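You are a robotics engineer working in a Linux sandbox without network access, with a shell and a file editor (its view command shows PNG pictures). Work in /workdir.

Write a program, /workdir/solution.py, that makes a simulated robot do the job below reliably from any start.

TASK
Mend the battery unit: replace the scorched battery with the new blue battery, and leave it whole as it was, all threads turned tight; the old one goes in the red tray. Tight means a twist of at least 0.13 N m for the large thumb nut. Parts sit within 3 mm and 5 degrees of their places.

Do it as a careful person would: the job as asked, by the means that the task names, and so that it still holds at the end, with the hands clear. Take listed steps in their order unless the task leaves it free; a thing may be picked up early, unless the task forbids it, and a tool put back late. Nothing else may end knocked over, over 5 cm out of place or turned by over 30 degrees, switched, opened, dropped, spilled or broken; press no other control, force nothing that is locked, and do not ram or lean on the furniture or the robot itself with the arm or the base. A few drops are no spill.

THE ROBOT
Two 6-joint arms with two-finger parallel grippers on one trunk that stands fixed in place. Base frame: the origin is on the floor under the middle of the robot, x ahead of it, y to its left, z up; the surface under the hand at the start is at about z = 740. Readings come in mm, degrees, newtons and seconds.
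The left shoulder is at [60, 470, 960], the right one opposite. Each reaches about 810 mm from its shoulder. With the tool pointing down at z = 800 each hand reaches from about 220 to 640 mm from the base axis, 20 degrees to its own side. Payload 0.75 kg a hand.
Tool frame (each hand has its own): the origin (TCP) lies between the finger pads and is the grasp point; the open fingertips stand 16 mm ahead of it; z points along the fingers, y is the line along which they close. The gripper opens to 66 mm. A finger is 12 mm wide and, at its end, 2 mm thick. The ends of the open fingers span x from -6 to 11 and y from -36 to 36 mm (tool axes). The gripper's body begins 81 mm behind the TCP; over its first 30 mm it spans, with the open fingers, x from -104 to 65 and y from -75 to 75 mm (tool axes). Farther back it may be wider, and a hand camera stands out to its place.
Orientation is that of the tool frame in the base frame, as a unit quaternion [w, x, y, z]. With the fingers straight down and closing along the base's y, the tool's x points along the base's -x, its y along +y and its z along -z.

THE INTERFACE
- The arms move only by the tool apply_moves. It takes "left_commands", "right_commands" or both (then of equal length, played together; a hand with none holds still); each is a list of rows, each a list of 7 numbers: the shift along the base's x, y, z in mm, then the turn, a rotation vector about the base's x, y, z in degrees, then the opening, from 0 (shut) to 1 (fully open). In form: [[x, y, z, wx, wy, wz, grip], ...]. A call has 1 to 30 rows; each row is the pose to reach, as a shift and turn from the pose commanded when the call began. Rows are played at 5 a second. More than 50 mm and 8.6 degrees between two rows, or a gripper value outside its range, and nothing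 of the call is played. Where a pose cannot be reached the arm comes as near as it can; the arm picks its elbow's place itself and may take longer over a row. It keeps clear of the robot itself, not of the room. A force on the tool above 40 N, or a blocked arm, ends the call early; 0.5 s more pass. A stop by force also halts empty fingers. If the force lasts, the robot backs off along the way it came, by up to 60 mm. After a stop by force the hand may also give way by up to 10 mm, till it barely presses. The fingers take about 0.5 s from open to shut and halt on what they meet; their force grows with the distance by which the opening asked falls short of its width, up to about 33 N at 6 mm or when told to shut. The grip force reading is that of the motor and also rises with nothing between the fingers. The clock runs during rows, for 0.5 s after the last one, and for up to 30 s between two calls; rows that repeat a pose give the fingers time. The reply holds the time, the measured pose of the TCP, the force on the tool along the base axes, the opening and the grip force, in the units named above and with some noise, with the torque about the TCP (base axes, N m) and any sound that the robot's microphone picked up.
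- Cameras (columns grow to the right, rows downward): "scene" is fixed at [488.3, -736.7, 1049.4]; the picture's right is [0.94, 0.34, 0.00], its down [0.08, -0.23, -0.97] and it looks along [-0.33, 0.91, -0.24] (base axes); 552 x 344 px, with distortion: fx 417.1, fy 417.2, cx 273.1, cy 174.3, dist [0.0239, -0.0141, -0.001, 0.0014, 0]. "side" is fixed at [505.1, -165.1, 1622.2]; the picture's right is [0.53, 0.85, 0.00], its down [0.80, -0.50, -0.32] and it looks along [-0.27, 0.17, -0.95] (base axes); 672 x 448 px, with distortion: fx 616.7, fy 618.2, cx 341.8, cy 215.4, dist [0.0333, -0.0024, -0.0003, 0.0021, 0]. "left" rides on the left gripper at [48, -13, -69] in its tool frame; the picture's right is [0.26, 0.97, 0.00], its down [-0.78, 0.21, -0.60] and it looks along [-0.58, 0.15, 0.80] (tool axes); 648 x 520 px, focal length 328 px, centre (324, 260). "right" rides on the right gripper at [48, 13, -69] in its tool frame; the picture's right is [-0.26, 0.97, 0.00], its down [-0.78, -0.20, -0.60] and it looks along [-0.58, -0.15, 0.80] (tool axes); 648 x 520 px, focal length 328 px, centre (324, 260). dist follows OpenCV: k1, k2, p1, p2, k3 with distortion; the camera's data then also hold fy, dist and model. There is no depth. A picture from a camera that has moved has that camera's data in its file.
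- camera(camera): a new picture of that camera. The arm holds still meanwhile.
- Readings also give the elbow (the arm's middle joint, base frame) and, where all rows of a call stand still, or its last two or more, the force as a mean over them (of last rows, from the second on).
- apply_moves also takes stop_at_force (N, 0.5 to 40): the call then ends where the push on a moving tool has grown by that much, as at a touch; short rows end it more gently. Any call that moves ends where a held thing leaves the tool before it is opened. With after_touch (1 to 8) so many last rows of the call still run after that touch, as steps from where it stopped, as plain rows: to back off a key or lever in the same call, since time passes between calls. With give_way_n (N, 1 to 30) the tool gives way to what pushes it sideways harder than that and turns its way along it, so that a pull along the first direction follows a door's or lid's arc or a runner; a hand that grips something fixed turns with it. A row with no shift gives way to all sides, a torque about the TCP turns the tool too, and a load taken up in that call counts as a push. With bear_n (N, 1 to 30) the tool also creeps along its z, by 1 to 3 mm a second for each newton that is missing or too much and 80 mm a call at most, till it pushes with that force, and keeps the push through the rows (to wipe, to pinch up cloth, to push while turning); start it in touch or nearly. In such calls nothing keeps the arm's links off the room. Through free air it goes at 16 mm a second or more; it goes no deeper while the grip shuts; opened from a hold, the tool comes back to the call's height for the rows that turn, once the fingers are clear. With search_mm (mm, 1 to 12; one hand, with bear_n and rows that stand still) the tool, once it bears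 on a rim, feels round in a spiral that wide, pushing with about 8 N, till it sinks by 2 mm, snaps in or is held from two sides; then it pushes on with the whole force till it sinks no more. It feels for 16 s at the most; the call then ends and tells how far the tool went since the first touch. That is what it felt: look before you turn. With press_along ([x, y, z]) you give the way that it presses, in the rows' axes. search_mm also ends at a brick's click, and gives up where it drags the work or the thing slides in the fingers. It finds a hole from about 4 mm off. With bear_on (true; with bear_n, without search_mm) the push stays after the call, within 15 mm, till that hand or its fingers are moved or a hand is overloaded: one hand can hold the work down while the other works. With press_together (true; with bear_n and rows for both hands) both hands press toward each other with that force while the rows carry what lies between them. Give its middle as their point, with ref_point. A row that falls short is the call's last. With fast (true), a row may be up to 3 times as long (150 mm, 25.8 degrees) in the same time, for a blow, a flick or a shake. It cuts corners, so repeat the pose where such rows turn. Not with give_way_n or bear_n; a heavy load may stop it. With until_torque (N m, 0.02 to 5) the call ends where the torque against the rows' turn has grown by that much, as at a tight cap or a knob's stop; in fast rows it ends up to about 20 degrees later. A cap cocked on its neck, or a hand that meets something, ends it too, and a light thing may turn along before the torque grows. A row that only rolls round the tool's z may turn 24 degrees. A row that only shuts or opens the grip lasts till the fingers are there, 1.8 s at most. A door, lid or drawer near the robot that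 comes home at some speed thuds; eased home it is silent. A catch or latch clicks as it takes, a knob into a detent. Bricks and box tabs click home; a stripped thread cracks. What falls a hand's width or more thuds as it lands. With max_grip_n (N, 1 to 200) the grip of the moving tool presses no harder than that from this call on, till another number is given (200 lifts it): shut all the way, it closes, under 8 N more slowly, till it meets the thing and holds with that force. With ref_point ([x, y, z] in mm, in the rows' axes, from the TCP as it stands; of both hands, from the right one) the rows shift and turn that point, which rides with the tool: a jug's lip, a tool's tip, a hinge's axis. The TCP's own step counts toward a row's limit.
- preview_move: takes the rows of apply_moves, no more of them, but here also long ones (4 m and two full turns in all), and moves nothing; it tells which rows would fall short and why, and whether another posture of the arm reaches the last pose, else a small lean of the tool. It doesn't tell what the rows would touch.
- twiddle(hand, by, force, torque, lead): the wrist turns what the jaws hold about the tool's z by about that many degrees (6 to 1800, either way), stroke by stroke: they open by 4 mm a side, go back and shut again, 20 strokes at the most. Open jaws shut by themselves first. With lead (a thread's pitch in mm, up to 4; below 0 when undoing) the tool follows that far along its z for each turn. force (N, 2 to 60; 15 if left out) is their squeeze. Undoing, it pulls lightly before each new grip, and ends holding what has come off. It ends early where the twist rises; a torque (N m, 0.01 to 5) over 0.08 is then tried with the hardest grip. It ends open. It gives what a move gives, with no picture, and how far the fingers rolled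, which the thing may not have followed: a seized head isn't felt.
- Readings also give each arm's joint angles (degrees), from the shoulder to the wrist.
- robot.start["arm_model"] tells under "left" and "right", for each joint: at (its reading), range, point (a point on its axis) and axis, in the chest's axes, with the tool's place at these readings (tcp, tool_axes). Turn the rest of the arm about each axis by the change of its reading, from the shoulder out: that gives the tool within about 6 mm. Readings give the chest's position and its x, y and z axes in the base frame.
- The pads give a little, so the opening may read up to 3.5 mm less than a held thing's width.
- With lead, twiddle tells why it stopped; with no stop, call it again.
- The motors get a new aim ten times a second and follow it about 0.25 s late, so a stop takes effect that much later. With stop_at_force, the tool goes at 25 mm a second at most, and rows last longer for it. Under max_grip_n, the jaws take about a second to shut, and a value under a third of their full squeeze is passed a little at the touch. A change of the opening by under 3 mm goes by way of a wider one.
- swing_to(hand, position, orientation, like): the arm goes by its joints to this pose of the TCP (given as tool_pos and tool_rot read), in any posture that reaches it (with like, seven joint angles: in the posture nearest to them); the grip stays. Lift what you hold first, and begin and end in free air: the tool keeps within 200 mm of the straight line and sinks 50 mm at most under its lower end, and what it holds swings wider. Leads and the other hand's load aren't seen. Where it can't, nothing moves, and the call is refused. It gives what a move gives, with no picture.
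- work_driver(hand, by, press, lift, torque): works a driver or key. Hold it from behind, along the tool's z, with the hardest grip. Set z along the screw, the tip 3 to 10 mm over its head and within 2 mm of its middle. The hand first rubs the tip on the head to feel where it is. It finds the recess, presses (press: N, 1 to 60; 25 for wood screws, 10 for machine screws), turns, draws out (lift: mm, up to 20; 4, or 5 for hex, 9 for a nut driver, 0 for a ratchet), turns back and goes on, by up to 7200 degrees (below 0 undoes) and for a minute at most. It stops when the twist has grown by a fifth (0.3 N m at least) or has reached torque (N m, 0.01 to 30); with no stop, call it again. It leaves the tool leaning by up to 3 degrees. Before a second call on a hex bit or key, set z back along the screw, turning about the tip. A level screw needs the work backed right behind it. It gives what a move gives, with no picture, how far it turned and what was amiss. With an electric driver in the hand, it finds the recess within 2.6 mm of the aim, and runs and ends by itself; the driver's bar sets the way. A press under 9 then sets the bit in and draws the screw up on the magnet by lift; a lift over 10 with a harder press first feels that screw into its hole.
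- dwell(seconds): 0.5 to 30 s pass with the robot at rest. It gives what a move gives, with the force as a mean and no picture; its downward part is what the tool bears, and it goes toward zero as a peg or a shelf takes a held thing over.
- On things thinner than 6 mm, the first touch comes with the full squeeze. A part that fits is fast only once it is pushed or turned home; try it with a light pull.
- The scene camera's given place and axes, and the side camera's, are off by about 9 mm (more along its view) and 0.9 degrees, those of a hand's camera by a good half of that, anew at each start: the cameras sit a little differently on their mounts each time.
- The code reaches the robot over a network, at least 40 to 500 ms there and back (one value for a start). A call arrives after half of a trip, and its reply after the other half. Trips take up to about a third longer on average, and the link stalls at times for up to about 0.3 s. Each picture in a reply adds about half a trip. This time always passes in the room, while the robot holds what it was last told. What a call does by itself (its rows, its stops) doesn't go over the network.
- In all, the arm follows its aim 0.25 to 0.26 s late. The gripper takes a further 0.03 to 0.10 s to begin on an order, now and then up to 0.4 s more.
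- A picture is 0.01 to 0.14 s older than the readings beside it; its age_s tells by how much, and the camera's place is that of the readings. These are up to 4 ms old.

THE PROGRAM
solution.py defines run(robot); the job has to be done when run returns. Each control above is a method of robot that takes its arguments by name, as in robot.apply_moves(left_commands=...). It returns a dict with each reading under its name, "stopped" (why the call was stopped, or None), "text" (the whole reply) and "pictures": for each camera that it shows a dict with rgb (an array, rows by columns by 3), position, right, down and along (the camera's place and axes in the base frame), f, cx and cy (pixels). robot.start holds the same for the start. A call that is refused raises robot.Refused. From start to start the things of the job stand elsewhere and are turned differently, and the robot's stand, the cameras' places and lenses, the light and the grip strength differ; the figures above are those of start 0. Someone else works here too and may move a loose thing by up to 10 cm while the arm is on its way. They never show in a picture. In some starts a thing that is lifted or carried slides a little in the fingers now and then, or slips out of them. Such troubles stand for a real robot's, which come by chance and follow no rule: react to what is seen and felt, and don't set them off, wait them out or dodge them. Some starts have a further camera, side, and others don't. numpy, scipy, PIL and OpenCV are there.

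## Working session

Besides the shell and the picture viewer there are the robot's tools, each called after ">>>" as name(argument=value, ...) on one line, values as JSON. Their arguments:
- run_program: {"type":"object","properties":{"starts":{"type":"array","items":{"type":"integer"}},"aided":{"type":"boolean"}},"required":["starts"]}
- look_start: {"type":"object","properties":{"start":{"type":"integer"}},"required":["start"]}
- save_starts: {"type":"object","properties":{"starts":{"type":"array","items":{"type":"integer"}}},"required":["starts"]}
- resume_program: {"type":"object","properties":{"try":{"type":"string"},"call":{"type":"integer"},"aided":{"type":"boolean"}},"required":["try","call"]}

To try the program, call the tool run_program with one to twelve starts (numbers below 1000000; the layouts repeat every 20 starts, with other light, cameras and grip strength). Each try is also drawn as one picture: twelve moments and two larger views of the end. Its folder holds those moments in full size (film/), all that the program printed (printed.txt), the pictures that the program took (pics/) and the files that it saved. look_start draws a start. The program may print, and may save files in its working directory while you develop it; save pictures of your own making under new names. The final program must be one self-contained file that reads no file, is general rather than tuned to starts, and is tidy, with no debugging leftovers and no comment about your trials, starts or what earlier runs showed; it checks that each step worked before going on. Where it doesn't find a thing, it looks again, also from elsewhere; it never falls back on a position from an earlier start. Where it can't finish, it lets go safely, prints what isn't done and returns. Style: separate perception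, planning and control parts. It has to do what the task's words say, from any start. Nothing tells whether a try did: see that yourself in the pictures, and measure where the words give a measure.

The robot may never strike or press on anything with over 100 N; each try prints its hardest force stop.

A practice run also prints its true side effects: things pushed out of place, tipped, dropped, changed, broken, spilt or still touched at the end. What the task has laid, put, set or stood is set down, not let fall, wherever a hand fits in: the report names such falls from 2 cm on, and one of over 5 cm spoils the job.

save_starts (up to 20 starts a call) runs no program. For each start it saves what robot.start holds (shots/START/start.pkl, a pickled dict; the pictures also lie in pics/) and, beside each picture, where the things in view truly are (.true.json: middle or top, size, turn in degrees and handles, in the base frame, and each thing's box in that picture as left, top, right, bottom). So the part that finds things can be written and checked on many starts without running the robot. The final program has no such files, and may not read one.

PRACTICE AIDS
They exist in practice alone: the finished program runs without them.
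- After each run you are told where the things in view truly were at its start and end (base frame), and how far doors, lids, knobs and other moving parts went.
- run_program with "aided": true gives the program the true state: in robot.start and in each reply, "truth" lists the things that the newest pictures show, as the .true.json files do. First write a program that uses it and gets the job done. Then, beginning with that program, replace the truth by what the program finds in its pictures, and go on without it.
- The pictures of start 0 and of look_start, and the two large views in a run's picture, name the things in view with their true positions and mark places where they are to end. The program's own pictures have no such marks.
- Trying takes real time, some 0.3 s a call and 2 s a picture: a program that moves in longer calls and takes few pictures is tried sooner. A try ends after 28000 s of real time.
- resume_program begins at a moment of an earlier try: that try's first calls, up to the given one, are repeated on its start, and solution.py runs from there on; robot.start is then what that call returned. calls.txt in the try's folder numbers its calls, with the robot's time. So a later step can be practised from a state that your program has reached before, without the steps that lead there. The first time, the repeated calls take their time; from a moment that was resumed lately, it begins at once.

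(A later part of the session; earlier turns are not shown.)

```bash
cd /workdir; cat src/a_geometry.py src/b_shapes.py src/c_view.py src/d_fit.py
```

```text
"""Mend the battery unit: take off the thumb nut and the clamp bar, swap the scorched battery
for the new one, then put the bar back and turn the nut tight.

Lengths are in mm and angles in degrees; a pose is a 4 x 4 matrix.  The arms are soft and their
readings are some degrees off, so every grasp and every fit is aimed with the hand's own camera.
"""
from collections import namedtuple
from functools import cached_property

import cv2
import numpy as np
from scipy.spatial import ConvexHull
from scipy.spatial.transform import Rotation


# ======================================================================================
# Geometry
# ======================================================================================

def turn(vector):
    """Rotation matrix of a rotation vector."""
    return cv2.Rodrigues(np.radians(np.array(vector, float)))[0]


def turn_vector(matrix):
    return Rotation.from_matrix(matrix[:3, :3]).as_rotvec(degrees=True)


def pose(position=(0, 0, 0), rotation=np.eye(3)):
    result = np.eye(4)
    result[:3, :3], result[:3, 3] = rotation, position
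    return result


def level_pose(x, y, z, yaw=0.0):
    return pose((x, y, z), turn((0, 0, yaw)))


def hand_pose(position, yaw=0.0):
    """The tool pointing straight down; at yaw 0 it closes along y with its camera toward -x."""
    return pose(position, turn((0, 0, yaw)) @ np.diag([-1.0, 1.0, -1.0]))


def inverse(p):
    return pose(-p[:3, :3].T @ p[:3, 3], p[:3, :3].T)


def carry(p, points):
    """Points of the frame p, in the frame that p is given in."""
    return np.asarray(points, float) @ p[:3, :3].T + p[:3, 3]


def nudged(p, step):
    """The pose after a shift and a turn (six numbers) along its own axes."""
    return p @ pose(step[:3], turn(step[3:]))


def offset(start, end):
    """The step that takes start to end by nudged()."""
    between = inverse(start) @ end
    return np.r_[between[:3, 3], turn_vector(between)]


def moved(p, step):
    """The pose after a shift and a turn about its origin along the outer axes."""
    return pose(p[:3, 3] + step[:3], turn(step[3:]) @ p[:3, :3])


def motion(start, end):
    """The step that takes start to end by moved()."""
    return np.r_[end[:3, 3] - start[:3, 3], turn_vector(end[:3, :3] @ start[:3, :3].T)]


def raised(p, height):
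    return pose((0, 0, height)) @ p


def yaw_of(p):
    return np.degrees(np.arctan2(p[1, 0], p[0, 0]))


def tilt_of(p):
    """Angle between the frame's z and the vertical line."""
    return np.degrees(np.arccos(min(1.0, abs(p[2, 2]))))


def unit(vectors):
    vectors = np.asarray(vectors, float)
    return vectors / np.maximum(np.linalg.norm(vectors, axis=-1, keepdims=True), 1e-9)


def length(vector):
    return float(np.linalg.norm(vector))


def wrap(angle, period=360.0):
    return (angle + period / 2) % period - period / 2


def ramp(values, start, end):
    """0 at start and before it, 1 at end and beyond it."""
    return np.clip((values - start) / (end - start), 0, 1)


def plan_grid(centre, half, step, z):
    """Level points around the centre: rows along x, columns along y."""
    xs, ys = (centre[k] + np.arange(-(half[k] // step), half[k] // step + 1) * step for k in (0, 1))
    return np.stack([*np.meshgrid(xs, ys, indexing="ij"), np.full((len(xs), len(ys)), z)], -1)


def outside(p, points, half, rounding=0.0):
    """Seen from above, how far the points lie outside a rounded rectangle in the frame p."""
    local = np.abs((points[..., :2] - p[:2, 3]) @ turn((0, 0, yaw_of(p)))[:2, :2]) - half[:2] + rounding
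    x, y = local[..., 0], local[..., 1]
    return np.hypot(np.maximum(x, 0), np.maximum(y, 0)) + np.minimum(np.maximum(x, y), 0) - rounding


# ======================================================================================
# What the parts and the hands measure
# ======================================================================================

BENCH = 740.0

# The case's frame lies on the bench under the stud, y along the bar.
CASE_HALF = np.array([50.05, 76.15, 11.8])
CASE_ROUNDING = 1.6
DECK = 23.6
CASE_SCREW = np.array([44.0, 70.0, 24.5])
POCKET_Y = 34.0
POCKET_HALF = np.array([34.8, 19.3])
POCKET_FLOOR = 14.0
STUD_TOP, STUD_RADIUS = 50.0, 3.0
PIN_Y, PIN_TOP, PIN_RADIUS = 66.0, 41.0, 2.0

# The frames of the loose parts lie in their middles.
BATTERY_HALF = np.array([34.0, 18.5, 9.5])
BATTERY_ROUNDING = 6.1
LABEL_HALF = np.array([25.2, 11.1])
BAR_HALF = np.array([14.0, 74.0, 5.0])
BAR_HOLE, BAR_END_HOLE = 3.5, 2.85
NUT_RADIUS, NUT_RIM, NUT_HALF_HEIGHT, NUT_HOLE = 12.0, 11.7, 6.0, 3.0
THREAD_PITCH, THREAD_LENGTH = 0.8, 5.0
TRAY_HALF = np.array([62.5, 52.5, 13.0])
TRAY_WALL = 4.0

# A finger's tip in the tool frame, and how the finger widens behind it, per mm.
TIP_Z, TIP_X, TIP_THICKNESS = 16.0, (-1.97, 7.76), 2.17
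FLARE_X, FLARE_INNER, FLARE_OUTER = (-0.36, 0.205), 0.1, 0.432
FULL_GAP = 66.0

# The lowest corners of the hand's camera and body in the tool frame, and the robot's own platform.
HAND_CORNERS = np.array([(80, -25, -55), (80, 25, -55), (50, 0, -55), (55, -60, -81), (55, 60, -81),
                         (0, -75, -81), (0, 75, -81), (-60, -60, -81), (-60, 60, -81),
                         (-104, -30, -81), (-104, 30, -81), (-75, 0, -81)], float)
PLATFORM_FRONT, PLATFORM_TOP = 170.0, 835.0


# ======================================================================================
# Perception: pictures and outlines
# ======================================================================================

# Colour mixes in which a surface stands out from what lies around it.
TONES = {
    "yellow": (0.5, 0.5, -1.0),
    "blue": (-0.7, -0.3, 1.0),
    "brown": (1.4, 0.0, -1.4),
    "red": (1.0, -0.5, -0.5),
    "dark": (-0.33, -0.34, -0.33),
    "light": (0.5, 0.5, 0.0),
    "metal": (0.0, 0.0, 0.0),    # mirrors what is around it: any step in colour counts
}
HUES = {"yellow": (49, 9), "blue": (215, 20), "brown": (29, 12), "red": (0, 11)}    # middle, half width


class View:
    """One picture, white-balanced on the bench, with its lens."""

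    def __init__(self, picture):
        rgb = np.ascontiguousarray(picture["rgb"], dtype=np.float32)
        self.rgb = rgb / self._white(rgb)
        self.height, self.width = rgb.shape[:2]
        self.focal = np.array([picture["f"], picture.get("fy", picture["f"])], float)
        self.centre = np.array([picture["cx"], picture["cy"]], float) - 0.5
        self.distortion = np.array(picture.get("dist", np.zeros(5)), float)
        axes = np.array([picture["right"], picture["down"], picture["along"]], float).T
        self.stated_pose = pose(picture["position"], Rotation.from_matrix(axes).as_matrix())

    @staticmethod
    def _white(rgb):
        pixels = rgb[::4, ::4].reshape(-1, 3)
        top, low = pixels.max(1), pixels.min(1)
        pale = pixels[(low > 0.6 * top) & (top > 50)]
        if len(pale) < 200:
            return np.full(3, 200.0, np.float32)
        brightness = pale.sum(1)
        return pale[brightness >= np.percentile(brightness, 50)].mean(0)

    @cached_property
    def colours(self):
        """For each name, how far each pixel is of that kind (0 to 1)."""
        hue, saturation, value = cv2.split(cv2.cvtColor(cv2.GaussianBlur(self.rgb, (0, 0), 0.8), cv2.COLOR_RGB2HSV))
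        vivid = ramp(saturation, 0.22, 0.38) * ramp(value, 0.14, 0.24)
        maps = {name: vivid * ramp(np.abs(wrap(hue - middle)), half + 5, half) for name, (middle, half) in HUES.items()}
        level = cv2.GaussianBlur(np.log(value + 0.15), (0, 0), 0.8)
        edge = ramp(np.hypot(*np.gradient(level)), 0.015, 0.04)
        pale = ramp(value, 0.25, 0.4) * ramp(saturation, 0.32, 0.2)
        return dict(maps, vivid=vivid, dark=ramp(value, 0.8, 0.6) * (1 - vivid), pale=pale, edge=edge,
                    bare=pale * (1 - edge))

    def project(self, points):
        """Pixels of points given in the camera's frame."""
        flat = points[..., :2] / np.maximum(points[..., 2:], 1.0)
        if self.distortion.any():
            k1, k2, p1, p2, k3 = self.distortion
            x, y = np.clip(flat[..., 0], -2, 2), np.clip(flat[..., 1], -2, 2)
            r2 = x * x + y * y
            radial = 1 + r2 * (k1 + r2 * (k2 + r2 * k3))
            flat = np.stack([x * radial + 2 * p1 * x * y + p2 * (r2 + 2 * x * x),
                             y * radial + 2 * p2 * x * y + p1 * (r2 + 2 * y * y)], -1)
        return flat * self.focal + self.centre

    def rays(self, pixels):
        """Directions in the camera's frame of the given pixels."""
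        flat = (np.asarray(pixels, float).reshape(-1, 2) - self.centre) / self.focal
        if self.distortion.any():
            flat = cv2.undistortPoints(flat[:, None], np.eye(3), self.distortion)[:, 0]
        return np.c_[flat, np.ones(len(flat))]

    def contains(self, pixels, margin=0.0):
        return ((pixels[..., 0] >= margin) & (pixels[..., 0] <= self.width - 1 - margin)
                & (pixels[..., 1] >= margin) & (pixels[..., 1] <= self.height - 1 - margin))

    def sample(self, pixels, image=None):
        """Colours at a rows x columns x 2 array of pixels."""
        return cv2.remap(self.rgb if image is None else image, pixels.astype(np.float32), None,
                         cv2.INTER_LINEAR, borderMode=cv2.BORDER_REPLICATE)


class Outline:
    """Points on the edges of a body: each with the edge's direction, the way out of the
    surface, the tone of that surface and how far the edge is trusted."""

    def __init__(self, points=(), along=(), out=(), tone=(0, 0, 0), trust=1.0):
        self.points = np.array(points, float).reshape(-1, 3)
        shape = self.points.shape
        self.along = np.broadcast_to(np.reshape(along, (-1, 3)), shape)
        self.out = np.broadcast_to(np.reshape(out, (-1, 3)), shape)
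        self.tone = np.broadcast_to(TONES[tone] if isinstance(tone, str) else tone, shape)
        self.trust = np.broadcast_to(trust, shape[:1])

    def __len__(self):
        return len(self.points)

    def __getitem__(self, chosen):
        return Outline(self.points[chosen], self.along[chosen], self.out[chosen],
                       self.tone[chosen], self.trust[chosen])

    def placed(self, p, trust=1.0):
        return Outline(carry(p, self.points), self.along @ p[:3, :3].T, self.out @ p[:3, :3].T,
                       self.tone, self.trust * trust)

    @staticmethod
    def joined(parts):
        parts = list(parts) + [Outline()]
        return Outline(*(np.concatenate([getattr(part, name) for part in parts])
                         for name in ("points", "along", "out", "tone", "trust")))


def line_outline(start, end, out, tone, trust=1.0, spacing=2.0):
    start, end = np.array(start, float), np.array(end, float)
    count = max(2, int(length(end - start) / spacing))
    share = (np.arange(count) + 0.5) / count
    return Outline(start + share[:, None] * (end - start), unit(end - start), out, tone, trust)


def ring_outline(centre, radius, tone, trust=1.0, count=16):
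    """A level circle whose inside has the tone."""
    angles = np.arange(count) * 2 * np.pi / count
    out = np.c_[np.cos(angles), np.sin(angles), np.zeros(count)]
    return Outline(centre + radius * out, np.cross((0, 0, 1), out), out, tone, trust)


def rectangle_outline(centre, half, tone, trust=1.0, corner=1.0):
    """A level rectangle whose inside has the tone."""
    parts = []
    for axis in (0, 1):
        run = np.eye(3)[1 - axis] * (half[1 - axis] - corner)
        for sign in (-1, 1):
            out = np.eye(3)[axis] * sign
            middle = centre + out * half[axis]
            parts.append(line_outline(middle - run, middle + run, out, tone, trust))
    return Outline.joined(parts)


def box_outline(eye, half, rounding, tone, trust=1.0, foot_trust=1.0):
    """The contour of a box with rounded edges around the origin, as seen from the eye."""
    core = np.array(half, float) - rounding
    parts = []
    for axis in range(3):
        a, b = (axis + 1) % 3, (axis + 2) % 3
        run = np.eye(3)[axis] * max(core[axis] - 0.7, 0.5)
        for sign_a, sign_b in ((-1, -1), (-1, 1), (1, -1), (1, 1)):
            if (eye[a] * sign_a > half[a]) == (eye[b] * sign_b > half[b]):
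                continue
            middle = np.zeros(3)
            middle[a], middle[b] = sign_a * core[a], sign_b * core[b]
            out = unit(np.cross(run, eye - middle))
            out *= np.sign(out @ middle)
            weight = trust * (foot_trust if middle[2] < 0 else 1.0)
            if weight > 0:
                edge = middle + rounding * out
                parts.append(line_outline(edge - run, edge + run, out, tone, weight))
    return Outline.joined(parts)


def image_normals(view, outline):
    """Pixels of an outline given in the camera's frame, and its outward normals there."""
    pixels = view.project(outline.points)
    run = unit(view.project(outline.points + 0.2 * outline.along) - pixels)
    normals = np.c_[run[:, 1], -run[:, 0]]
    outward = view.project(outline.points + 0.2 * outline.out) - pixels
    return pixels, normals * np.sign((normals * outward).sum(1))[:, None]


def find_edges(view, pixels, normals, tones, reach):
    """Search across each edge for the step in tone.  Returns how many pixels farther out it
    lies and how clear it is (0 to 1)."""
    steps = np.arange(-reach - 2, reach + 2.01, 0.5)
    across = pixels[:, None] + normals[:, None] * steps[:, None]
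    sideways = np.c_[-normals[:, 1], normals[:, 0]][:, None]
    colours = sum(view.sample(across + shift * sideways) for shift in (-1.0, 0.0, 1.0)) / 3
    smooth = cv2.GaussianBlur(colours, (7, 1), 1.2)
    change = smooth[:, :-6] - smooth[:, 6:]
    fall = np.where(tones.any(1)[:, None], np.einsum("nsc,nc->ns", change, tones),
                    0.7 * np.linalg.norm(change, axis=2))
    brightness = np.maximum(colours[:, :-6].max(2), colours[:, 6:].max(2))
    steps = steps[3:-3]
    contrast = fall / (brightness + 0.3)
    best = np.argmax(contrast * np.exp(-0.5 * (steps / (0.9 * reach + 0.5)) ** 2), 1)
    rows = np.arange(len(best))
    for _ in range(3):
        best = np.clip(best, 1, len(steps) - 2)
        best += np.argmax(fall[rows[:, None], best[:, None] + (-1, 0, 1)], 1) - 1
    inside = (best > 0) & (best < len(steps) - 1)
    best = np.clip(best, 1, len(steps) - 2)
    before, peak, after = (fall[rows, best + k] for k in (-1, 0, 1))
    fine = np.clip(0.5 * (after - before) / np.maximum(2 * peak - before - after, 1e-6), -1, 1)
    clarity = np.clip((contrast[rows, best] - 0.035) / 0.12, 0, 1) * inside
    return steps[best] + 0.5 * fine, clarity


class Solid:
    """A convex body, given by its faces; it hides what lies behind it."""

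    def __init__(self, normals, distances):
        self.normals, self.distances = unit(normals), np.array(distances, float)

    @staticmethod
    def box(half):
        return Solid(np.r_[np.eye(3), -np.eye(3)], np.r_[half, half])

    @staticmethod
    def disc(radius, half_height):
        rim = ring_outline(np.zeros(3), 1.0, "dark", count=12).out
        return Solid(np.r_[rim, [(0, 0, 1), (0, 0, -1)]], [radius] * 12 + [half_height] * 2)

    @staticmethod
    def hull(points):
        faces = ConvexHull(points).equations
        return Solid(faces[:, :3], -faces[:, 3])

    def placed(self, p):
        normals = self.normals @ p[:3, :3].T
        return Solid(normals, self.distances + normals @ p[:3, 3])

    def hides(self, eye, points, margin=0.8):
        room = self.distances + margin - self.normals @ eye
        rate = (points - eye) @ self.normals.T
        crossing = room / np.where(np.abs(rate) < 1e-9, 1e-9, rate)
        enters = np.where(rate < 0, crossing, 0.0).max(1)
        leaves = np.where(rate >= 0, crossing, 1.0).min(1)
        return np.maximum(enters, 0.0) < np.minimum(leaves, 1.0)


def in_sight(outline, eye, solids):
    seen = np.ones(len(outline), bool)
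    for solid in solids:
        seen &= ~solid.hides(eye, outline.points)
    return outline[seen]


class Fit:
    """Result of align(): the shift that makes the model fit, with its quality."""

    def __init__(self, shift, support, points, spread):
        self.shift = shift
        self.support = support    # share of the visible outline that lies on edges
        self.points = points      # number of outline points on edges
        self.spread = spread      # covariance along the pivot's axes


def align(view, camera, outline_from, pivot, leeway, reaches=(10, 6, 4, 3, 2)):
    """Move a model until its outline lies on the picture's edges.

    outline_from(shift) gives the visible outline of the model when moved by shift.  The model
    moves and turns about the pivot, by about the leeway (six standard deviations)."""
    prior = np.diag(1.0 / np.square(leeway))
    step, to_camera = np.zeros(6), inverse(camera)
    support, points, information = 0.0, 0, prior
    for reach in reaches:
        frame = nudged(pivot, step)
        outline = outline_from(frame @ inverse(pivot)).placed(to_camera)
        outline = outline[(outline.points[:, 2] > 20) & view.contains(view.project(outline.points), 4)]
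        if len(outline) < 5:
            return Fit(np.eye(4), 0.0, 0, np.linalg.inv(prior))
        pixels, normals = image_normals(view, outline)
        distance, clarity = find_edges(view, pixels, normals, outline.tone, reach)
        targets = pixels + distance[:, None] * normals
        local = carry(inverse(to_camera @ frame), outline.points)

        def misses(trial):
            seen = view.project(carry(to_camera @ nudged(pivot, trial), local))
            return ((seen - targets) * normals).sum(1)

        miss = misses(step)
        slope = np.stack([(misses(step + 0.01 * e) - miss) / 0.01 for e in np.eye(6)], 1)
        for scale in np.geomspace(reach, max(0.6, reach / 4), 5):
            weight = 0.5 * clarity * outline.trust / (1 + (miss / scale) ** 2) ** 2
            information = slope.T @ (slope * weight[:, None]) + prior
            step = step - np.linalg.solve(information, slope.T @ (weight * miss) + prior @ step)
            miss = misses(step)
        on_edge = (np.abs(miss) < 1.2) & (clarity > 0.3)
        support, points = float(outline.trust @ on_edge / outline.trust.sum()), int(on_edge.sum())
    return Fit(nudged(pivot, step) @ inverse(pivot), support, points, np.linalg.inv(information))
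```

```bash
cd /workdir; cat src/e_models.py src/f_scene.py
```

```text
# ======================================================================================
# Perception: models of the parts and of the fingers
# ======================================================================================

def finger_corner(side, gap, back, near, outer):
    """A corner of a finger's cross-section, so far back from its tip."""
    y = gap / 2 + (TIP_THICKNESS + FLARE_OUTER * back if outer else FLARE_INNER * back)
    return np.array([TIP_X[near] + FLARE_X[near] * back, side * y, TIP_Z - back])


def finger_outline(gap):
    parts = []
    for side in (-1, 1):
        corner = lambda back, near, outer: finger_corner(side, gap, back, near, outer)
        parts += [line_outline(corner(2, 1, 1), corner(32, 1, 1), (1, 0.2 * side, 0), "dark"),
                  line_outline(corner(2, 0, 0), corner(50, 0, 0), (-1, -side, 0), "dark"),
                  line_outline(corner(0, 0, 0) + (1, 0, 0), corner(0, 1, 0) - (1, 0, 0),
                               (0, -side, 0.3), "dark", spacing=1.0)]
    return Outline.joined(parts)


def finger_solids(gap):
    solids = []
    for side in (-1, 1):
        blade = [finger_corner(side, gap, back, near, outer)
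                 for back in (0, 60) for near in (0, 1) for outer in (0, 1)]
        knuckle = [(x, side * (gap / 2 + y), z) for y in (3, 24)
                   for x, z in ((15, -22), (28, -42), (33, -62), (-20, -22), (-25, -62))]
        solids += [Solid.hull(blade), Solid.hull(knuckle)]
    return solids


def case_outline(eye):
    middle = np.array([0, 0, DECK - CASE_HALF[2]])
    parts = [box_outline(eye - middle, CASE_HALF, CASE_ROUNDING, "dark", foot_trust=0.0).placed(pose(middle))]
    for side in (-1, 1):
        parts.append(rectangle_outline(np.array([0, side * POCKET_Y, DECK]), POCKET_HALF, "dark", 0.3))
    return Outline.joined(parts)


def battery_outline(eye, tone):
    parts = [box_outline(eye, BATTERY_HALF, BATTERY_ROUNDING, tone, foot_trust=0.3)]
    if eye[2] > BATTERY_HALF[2]:
        parts.append(rectangle_outline(np.array([0, 0, BATTERY_HALF[2]]), LABEL_HALF, "light"))
    return Outline.joined(parts)


def bar_outline(eye):
    parts = [box_outline(eye, BAR_HALF, 0.0, "yellow", foot_trust=0.7)]
    top = BAR_HALF[2] * np.sign(eye[2])
    for y, radius in ((-PIN_Y, BAR_END_HOLE), (0, BAR_HOLE), (PIN_Y, BAR_END_HOLE)):
        parts.append(ring_outline(np.array([0, y, top]), radius, -np.array(TONES["yellow"]), count=10))
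    return Outline.joined(parts)


def tray_outline(eye):
    return box_outline(eye, TRAY_HALF, 1.0, "red", foot_trust=0.3)


def nut_outline(eye):
    top = np.array([0, 0, NUT_HALF_HEIGHT * np.sign(eye[2])])
    return Outline.joined([ring_outline(top, NUT_RIM, "metal", count=48),
                           ring_outline(top, NUT_HOLE, "metal", count=16)])


def calibrate_mount(view, mount, gap):
    """The camera's place on the hand, from the outline of the open fingers."""
    outline = finger_outline(gap)
    seen = outline.placed(inverse(mount))
    normals = image_normals(view, seen)[1]
    across, deep = np.arange(-10, 10.1, 1.0), np.arange(-18, 18.1, 1.5)
    shifts = np.stack(np.meshgrid(across, across, deep), -1).reshape(-1, 3)
    pixels = view.project(seen.points - shifts[:, None])
    image = cv2.GaussianBlur(np.log(view.rgb.max(2) + 0.1), (0, 0), 1.5)
    contrast = view.sample(pixels + 3 * normals, image) - view.sample(pixels - 3 * normals, image)
    best = shifts[(np.clip(contrast, 0, 0.8) * view.contains(pixels)).mean(1).argmax()]
    mount = mount @ pose(best)
    fit = align(view, mount, outline.placed, mount, np.array([4, 4, 6, 0.35, 0.35, 0.35]), (6, 4, 3, 2))
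    return inverse(fit.shift) @ mount, fit


# Seen from above, a part is a set of bands: each has, or lacks, a colour between two distances
# from the part's contour (below 0 is inside).  What it stands in the way with is a set of blocks.
Band = namedtuple("Band", "colour sign inner outer")
Block = namedtuple("Block", "centre half top")


class Part:
    """A thing of the job.  While a hand holds it, its pose follows that hand."""

    def __init__(self, name, half, outline, solid, bands, blocks=None, rounding=0.0):
        self.name, self.half, self.rounding = name, np.array(half, float), rounding
        self.outline, self.solid, self.bands = outline, solid, bands
        self.blocks = blocks or [Block((0, 0), self.half[:2], self.half[2])]
        self.rest = None         # where it was seen last
        self.known = False       # it is believed to be there still
        self.mounted = False     # it is a part of the unit
        self.perched = False     # it lies on other parts, at a height and slant that must be seen
        self.holder, self.in_hand = None, None
        self.sits_well = False   # it was last seen about square in the fingers

    @property
    def pose(self):
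        return self.rest if self.holder is None else self.holder.tool @ self.in_hand

    def put(self, p, mounted=False, perched=False):
        self.rest, self.known, self.mounted, self.perched, self.holder = p, True, mounted, perched, None

    def attach(self, arm):
        self.in_hand = inverse(arm.tool) @ self.pose
        self.in_hand[1, 3] = 0.0
        self.holder, self.mounted, self.perched = arm, False, False

    def lose(self):
        self.rest, self.known, self.mounted, self.holder = self.pose, False, False, None


def case_part():
    body = Solid.box(CASE_HALF).placed(pose((0, 0, DECK - CASE_HALF[2])))
    blocks = [Block((0, 0), CASE_HALF[:2], DECK), Block((0, 0), np.full(2, STUD_RADIUS), STUD_TOP)]
    blocks += [Block((0, y), np.full(2, PIN_RADIUS), PIN_TOP) for y in (-PIN_Y, PIN_Y)]
    return Part("case", CASE_HALF, case_outline, body, [Band("dark", 1, -99, -3), Band("dark", -1, 10, 18)], blocks)


def battery_part(name, colour):
    ball = unit([(x, y, z) for x in (-1, 0, 1) for y in (-1, 0, 1) for z in (-1, 0, 1) if x or y or z])
    solid = Solid(ball, np.abs(ball) @ (BATTERY_HALF - BATTERY_ROUNDING) + BATTERY_ROUNDING)
    bands = [Band(colour, 1, -7, -1), Band("pale" if colour == "blue" else colour, 1, -99, -9), Band(colour, -1, 7, 14)]
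    return Part(name, BATTERY_HALF, lambda eye: battery_outline(eye, colour), solid, bands, rounding=BATTERY_ROUNDING)


def bar_part():
    return Part("clamp bar", BAR_HALF, bar_outline, Solid.box(BAR_HALF),
                [Band("yellow", 1, -99, -1), Band("yellow", -1, 5, 12)])


def nut_part():
    hole = NUT_HOLE - NUT_RADIUS
    bands = [Band("edge", 1, -1.5, 1), Band("edge", 1, hole - 1, hole + 1), Band("edge", -1, 6, 10)]
    return Part("thumb nut", (NUT_RADIUS, NUT_RADIUS, NUT_HALF_HEIGHT), nut_outline,
                Solid.disc(NUT_RADIUS, NUT_HALF_HEIGHT), bands, rounding=NUT_RADIUS)


def tray_part():
    (x, y, z), wall = TRAY_HALF, TRAY_WALL / 2
    floor = Solid.box((x, y, wall)).placed(pose((0, 0, wall - z)))
    blocks = [Block((0, 0), TRAY_HALF[:2], TRAY_WALL - z)]
    for sign in (-1, 1):
        blocks += [Block((sign * (x - wall), 0), np.array([wall, y]), z),
                   Block((0, sign * (y - wall)), np.array([x, wall]), z)]
    return Part("red tray", TRAY_HALF, tray_outline, floor, [Band("red", 1, -99, -3), Band("red", -1, 10, 20)], blocks)


# ======================================================================================
# Perception: where the parts are
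# ======================================================================================

class Sight:
    """A picture of a hand's camera, with where the hand was."""

    def __init__(self, view, arm):
        self.view, self.arm = view, arm
        self.read_pose, self.error, self.finger_solids = arm.read_pose, arm.error, finger_solids(arm.gap)

    @property
    def tool(self):
        return moved(self.read_pose, self.error)

    @property
    def camera(self):
        return self.tool @ self.arm.mount

    @property
    def fingers(self):
        tool = self.tool
        return [solid.placed(tool) for solid in self.finger_solids]

    def level(self, seen, z):
        """The level pose at height z that lies on the same line of sight as the seen one."""
        eye = self.camera[:3, 3]
        return level_pose(*(eye + (seen[:3, 3] - eye) * (z - eye[2]) / (seen[2, 3] - eye[2])), yaw_of(seen))

    def plan(self, grid, names, solids):
        """The named colours at a grid of points, from -1 (not at all) to 1; 0 where hidden."""
        camera = self.camera
        local = carry(inverse(camera), grid)
        pixels = self.view.project(local)
        seen = self.view.contains(pixels, 1) & (local[..., 2] > 20)
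        for solid in self.fingers + solids:
            seen[seen] = ~solid.hides(camera[:3, 3], grid[seen], margin=1.5)
        return {name: (2 * self.view.sample(pixels, self.view.colours[name]) - 1) * seen for name in names}


class Scene:
    """The parts, and how they are found and followed in pictures."""

    # How far a pose may be off (three shifts, three turns), and how far edges are sought in pixels.
    NEAR = (10, 10, 4, 1.5, 1.5, 5), (12, 8, 6, 4, 3, 2)
    FAR = (15, 15, 8, 3, 3, 8), (24, 16, 12, 8, 6, 4, 3, 2)
    FOUND = (15, 15, 15, 3, 3, 8), (10, 8, 6, 4, 3, 2)
    LOOSE = (8, 8, 12, 8, 8, 8), (16, 12, 8, 6, 4, 3, 2)
    HELD = (3, 3, 3, 3, 3, 3), (12, 8, 6, 4, 3, 2)

    def __init__(self):
        self.case, self.bar, self.nut, self.tray = case_part(), bar_part(), nut_part(), tray_part()
        self.good = battery_part("good battery", "blue")
        self.old = battery_part("scorched battery", "brown")
        self.new = battery_part("new battery", "blue")
        self.parts = [self.case, self.tray, self.good, self.old, self.new, self.bar, self.nut]
        self.case.rest, self.case.mounted = level_pose(0, 0, BENCH), True
        for part in (self.good, self.old, self.bar, self.nut):
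            part.rest, part.mounted = self.seat(part), True

    def seat(self, part):
        """Where the part belongs.  The case's y points from the scorched battery to the good one."""
        middle = POCKET_FLOOR + BATTERY_HALF[2]
        bar = middle + BATTERY_HALF[2] + BAR_HALF[2]
        places = {self.good: (0, POCKET_Y, middle), self.old: (0, -POCKET_Y, middle),
                  self.new: (0, -POCKET_Y, middle), self.bar: (0, 0, bar),
                  self.nut: (0, 0, bar + BAR_HALF[2] + NUT_HALF_HEIGHT)}
        return self.case.pose @ pose(places[part])

    def off_seat(self, part, p):
        """How far the pose p lies from the part's seat; end for end makes no difference."""
        between = inverse(self.seat(part)) @ p
        return between[:3, 3], tilt_of(between), 0.0 if part is self.nut else wrap(yaw_of(between), 180)

    def seated(self, part, p):
        shift, tilt, yaw = self.off_seat(part, p)
        return np.abs(shift).max() < 2.5 and tilt < 3 and abs(yaw) < 3

    def in_tray(self, part):
        return outside(self.tray.pose, part.pose[:3, 3], TRAY_HALF) < -BATTERY_HALF[1] and not part.perched

    def held(self, arm):
        return next((part for part in self.parts if part.holder is arm), None)

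    def tops(self, points, margin=0.0, skip=None):
        """How high above the bench the resting parts reach within the margin of each point."""
        tops = np.zeros(points.shape[:-1])
        for part in self.parts:
            if part.known and part.holder is None and part is not skip:
                slant = np.abs(part.rest[2, :2]) @ part.half[:2]
                for block in part.blocks:
                    near = outside(part.rest @ pose((*block.centre, 0)), points, block.half) < margin
                    tops = np.maximum(tops, near * (part.rest[2, 3] + block.top + slant - BENCH))
        return tops

    def _placed(self, part, p):
        """The poses of the part and of all that is mounted on it, were it at p."""
        if part is not self.case:
            return {part: p}
        shift = p @ inverse(part.pose)
        return {member: shift @ member.pose for member in self.parts if member.mounted}

    def _outline(self, sight, placed):
        """What the camera sees of the placed parts."""
        eye = sight.camera[:3, 3]
        poses = {**{part: part.pose for part in self.parts if part.known}, **placed}
        solids = {part: part.solid.placed(p) for part, p in poses.items()}
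        return Outline.joined(
            in_sight(part.outline(carry(inverse(p), eye)).placed(p), eye,
                     sight.fingers + [solid for other, solid in solids.items() if other is not part])
            for part, p in placed.items())

    def fit(self, sight, part, guess, leeway, reaches):
        """The part's pose by its outline near the guess, or None where it doesn't fit there."""
        pivot = guess @ pose((0, 0, DECK)) if part is self.case else guess
        if part is self.nut:    # round, and too small to tell its distance and slant well
            leeway = (*leeway[:2], 1.5, 0.3, 0.3, 0.01)
        fit = align(sight.view, sight.camera, lambda shift: self._outline(sight, self._placed(part, shift @ guess)),
                    pivot, np.array(leeway, float), reaches)
        support, points = {self.nut: (0.42, 20), self.case: (0.55, 70)}.get(part, (0.58, 28))
        certain = max(fit.spread[0, 0], fit.spread[1, 1]) < 2.5 ** 2
        note('    fit', part.name, round(fit.support, 2), fit.points, offset(guess, fit.shift @ guess), np.sqrt(np.diag(fit.spread))[:3])  #dbg
        return fit.shift @ guess if fit.support > support and fit.points >= points and certain else None

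    def _pattern(self, part, yaw, step):
        """The part's bands as masks of a plan view; the lower parts of a group show only in part."""
        grid = plan_grid((0, 0), np.full(2, length(part.half[:2]) + 20), step, 0.0)
        covered, masks = np.zeros(grid.shape[:2], bool), []
        for member, p in reversed(self._placed(part, level_pose(0, 0, 0, yaw)).items()):
            distance = outside(p, grid, member.half, member.rounding)
            for band in member.bands:
                mask = (distance > band.inner) & (distance < band.outer) & ~covered
                if member is part or (band.sign > 0 and band.colour in HUES):
                    masks.append((band.colour, (band.sign * mask / max(mask.sum(), 1)).astype(np.float32)))
            covered |= distance < 1
        return masks

    def _search(self, sight, part, ground):
        """Likely poses of the part, if it lies so high above the bench, the best first."""
        step, half = (1.25, (150, 150)) if part is self.nut else (3.0, (300, 400))
        middle = BENCH + ground + (0 if part is self.case else part.half[2])
        top = BENCH + DECK + BATTERY_HALF[2] if part is self.case else middle + part.half[2]
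        grid = plan_grid(part.pose[:2, 3] if part is self.nut else sight.tool[:2, 3], half, step, top)
        yaws = [0] if part is self.nut else range(0, 360 if part is self.case else 180, 10)
        if part is self.case and part.known:
            yaws = yaw_of(part.pose) + np.arange(-60, 61, 10)
        patterns = [self._pattern(part, yaw, step) for yaw in yaws]
        solids = [other.solid.placed(other.pose) for other in self.parts if other.known and other is not part
                  and (other.holder or (other.mounted and part is not self.case))]
        colours = sight.plan(grid, {name for name, _ in patterns[0]}, solids)
        scores = np.array([np.mean([cv2.filter2D(colours[name], -1, mask, borderType=cv2.BORDER_CONSTANT)
                                    for name, mask in pattern], 0) for pattern in patterns])
        if part is self.nut:
            scores *= np.abs(self.tops(grid, skip=part) - ground) < 5
        found = []
        while scores.max() > 0.3 and len(found) < 3:
            k, row, column = np.unravel_index(scores.argmax(), scores.shape)
            found.append((scores.max(), sight, level_pose(*grid[row, column, :2], middle, yaws[k])))
            scores *= np.linalg.norm(grid - grid[row, column], axis=2) > 25
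        return found

    def _adopt(self, sight, part, seen):
        """Take over a part's pose as seen.  It lies level at a known height, so what the picture says
        against that is put down to the arm's readings; so is a small shift of the case."""
        level = level_pose(seen[0, 3], seen[1, 3], part.pose[2, 3], yaw_of(seen))
        tool = level @ inverse(seen) @ sight.tool
        level[:2, 3] += sight.tool[:2, 3] - tool[:2, 3]
        if part is self.case and part.known and length(level[:2, 3] - part.pose[:2, 3]) < 30:
            level[:2, 3] = part.pose[:2, 3]
        sight.error = sight.arm.error = motion(sight.read_pose, level @ inverse(seen) @ sight.tool)
        for member, p in self._placed(part, level).items():
            member.put(p, member.mounted)

    def track(self, sight, part):
        """Follow a resting part that lies about where it is believed to; tells whether it does."""
        if not part.known:
            return False
        for leeway, reaches in [self.LOOSE] if part.perched else [self.NEAR, self.FAR]:
            seen = self.fit(sight, part, part.pose, leeway, reaches)
            if seen is None:
                continue
            if part in (self.nut, self.tray):    # their outlines tell too little about the arm
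                part.rest = sight.level(seen, part.rest[2, 3])
            elif part.perched:
                part.rest = seen
            else:
                self._adopt(sight, part, seen)
            return True
        return False

    def locate(self, sights, part):
        """Search whole pictures for a part; one that was let fall may lie on the unit."""
        grounds = [0.0]
        if part.pose is not None and part not in (self.case, self.tray):
            steps = (DECK, DECK + BATTERY_HALF[2], DECK + BATTERY_HALF[2] + 2 * BAR_HALF[2])
            grounds += steps if part is self.nut else steps[:1]
        found = [hit for sight in sights for ground in grounds for hit in self._search(sight, part, ground)]
        for score, sight, guess in sorted(found, key=lambda hit: -hit[0])[:5]:
            note('   candidate', part.name, round(score, 2), guess[:3, 3], yaw_of(guess))  #dbg
            seen = self.fit(sight, part, guess, *(self.LOOSE if guess[2, 3] > BENCH + DECK else self.FOUND))
            if seen is not None and self._take(sight, part, seen):
                return True
        return False

    def _take(self, sight, part, seen):
        """Accept a pose that a search has found, unless the part cannot lie there."""
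        if part is self.case:
            self._adopt(sight, part, seen)
            return True
        if part is self.new and length(seen[:3, 3] - self.good.pose[:3, 3]) < 15:
            return False
        footprint = carry(seen, plan_grid((0, 0), 0.9 * part.half, 2.5, 0.0))
        ground = self.tops(footprint, skip=part).max() * (part is not self.tray)
        height = seen[2, 3] - part.half[2] - BENCH
        if not -25 < height < ground + 25:
            return False
        if part is not self.tray and self.seated(part, seen):
            part.put(self.seat(part), mounted=True)
        elif ground > TRAY_WALL + 1 and height > 5:
            part.put(sight.level(seen, BENCH + ground + part.half[2]) if part is self.nut else seen, perched=True)
        else:
            floor = TRAY_WALL if 0 < ground <= TRAY_WALL + 1 else 0.0
            part.put(sight.level(seen, BENCH + floor + part.half[2]))
        return True

    def find(self, sight, part):
        return self.track(sight, part) or self.locate([sight], part)

    def track_held(self, sight):
        """See how the held part sits in the fingers."""
        part = self.held(sight.arm)
        for leeway, reaches in (self.HELD, self.LOOSE):
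            seen = self.fit(sight, part, part.pose, leeway, reaches)
            if seen is not None:
                if part is self.nut:
                    note('    nut z', (seen - part.pose)[2, 3])  #dbg
                    seen[:3, 3] = sight.level(seen, part.pose[2, 3])[:3, 3]
                part.in_hand = inverse(sight.tool) @ seen
                break
        part.sits_well = seen is not None and tilt_of(part.in_hand) < 12

    def measure_nut(self, sight):
        """How high the nut stands above its seat on the stud, or None if it isn't on the stud."""
        seen = self.fit(sight, self.nut, self.nut.pose, (0.3, 0.3), (8, 6, 4, 3, 2))
        if seen is None:
            return None
        rise = self.off_seat(self.nut, seen)[0][2]
        self.nut.rest = raised(self.seat(self.nut), rise)
        return rise


def large_patches(mask, cells):
    labels, sizes = cv2.connectedComponentsWithStats(mask.astype(np.uint8))[1:3]
    return mask & (sizes[labels, cv2.CC_STAT_AREA] >= cells)


class BenchMap:
    """Which places on the bench have been seen bare."""

    STEP = 4.0

    def __init__(self, scene):
        self.scene = scene
        self.grid = plan_grid((420, 0), (280, 520), self.STEP, BENCH)
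        self.bare = np.zeros(self.grid.shape[:2], bool)
        self.clutter = ~self.bare

    def _colours(self, sight, *names):
        return sight.plan(self.grid, names, [part.solid.placed(part.pose) for part in self.scene.parts if part.known])

    def draw(self, sights):
        """Judge each place by the picture that shows it most from above."""
        bare = np.array([self._colours(sight, "bare")["bare"] for sight in sights])
        slant = np.array([np.linalg.norm(self.grid - sight.camera[:3, 3], axis=2) for sight in sights])
        bare = np.take_along_axis(bare, np.where(bare == 0, np.inf, slant).argmin(0)[None], 0)[0] > 0
        self.bare = large_patches(~large_patches(~bare, 4), 1000)

    def mark_clutter(self):
        """Clutter is whatever lies behind the bench's front edge and is no part of the job."""
        front = np.argmax(self.bare.mean(1) > 0.3 * self.bare.mean(1).max())
        self.clutter = ~self.bare & (self.scene.tops(self.grid, 20) == 0)
        self.clutter[:front + 4] = False

    def recheck(self, sight):
        """Strike out the places near the hand where something coloured lies now."""
        near = np.linalg.norm(self.grid[..., :2] - sight.tool[:2, 3], axis=2) < 130
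        coloured = np.maximum(*self._colours(sight, "blue", "red").values()) > 0
        self.bare &= ~(large_patches(coloured, 12) & near)

    def _at(self, field, points):
        cells = np.rint((points[..., :2] - self.grid[0, 0, :2]) / self.STEP).astype(int)
        return field[tuple(np.clip(cells[..., k], 0, field.shape[k] - 1) for k in (0, 1))]

    def room(self, points, skip):
        """The distance from each point to the nearest place that isn't free."""
        free = np.pad((self.bare & (self.scene.tops(self.grid, 2, skip) == 0))[1:-1, 1:-1], 1)
        return self._at(self.STEP * cv2.distanceTransform(free.astype(np.uint8), cv2.DIST_L2, 5), points)

    def cluttered(self, points):
        return self._at(cv2.blur(self.clutter.astype(np.float32), (7, 7)), points)
```

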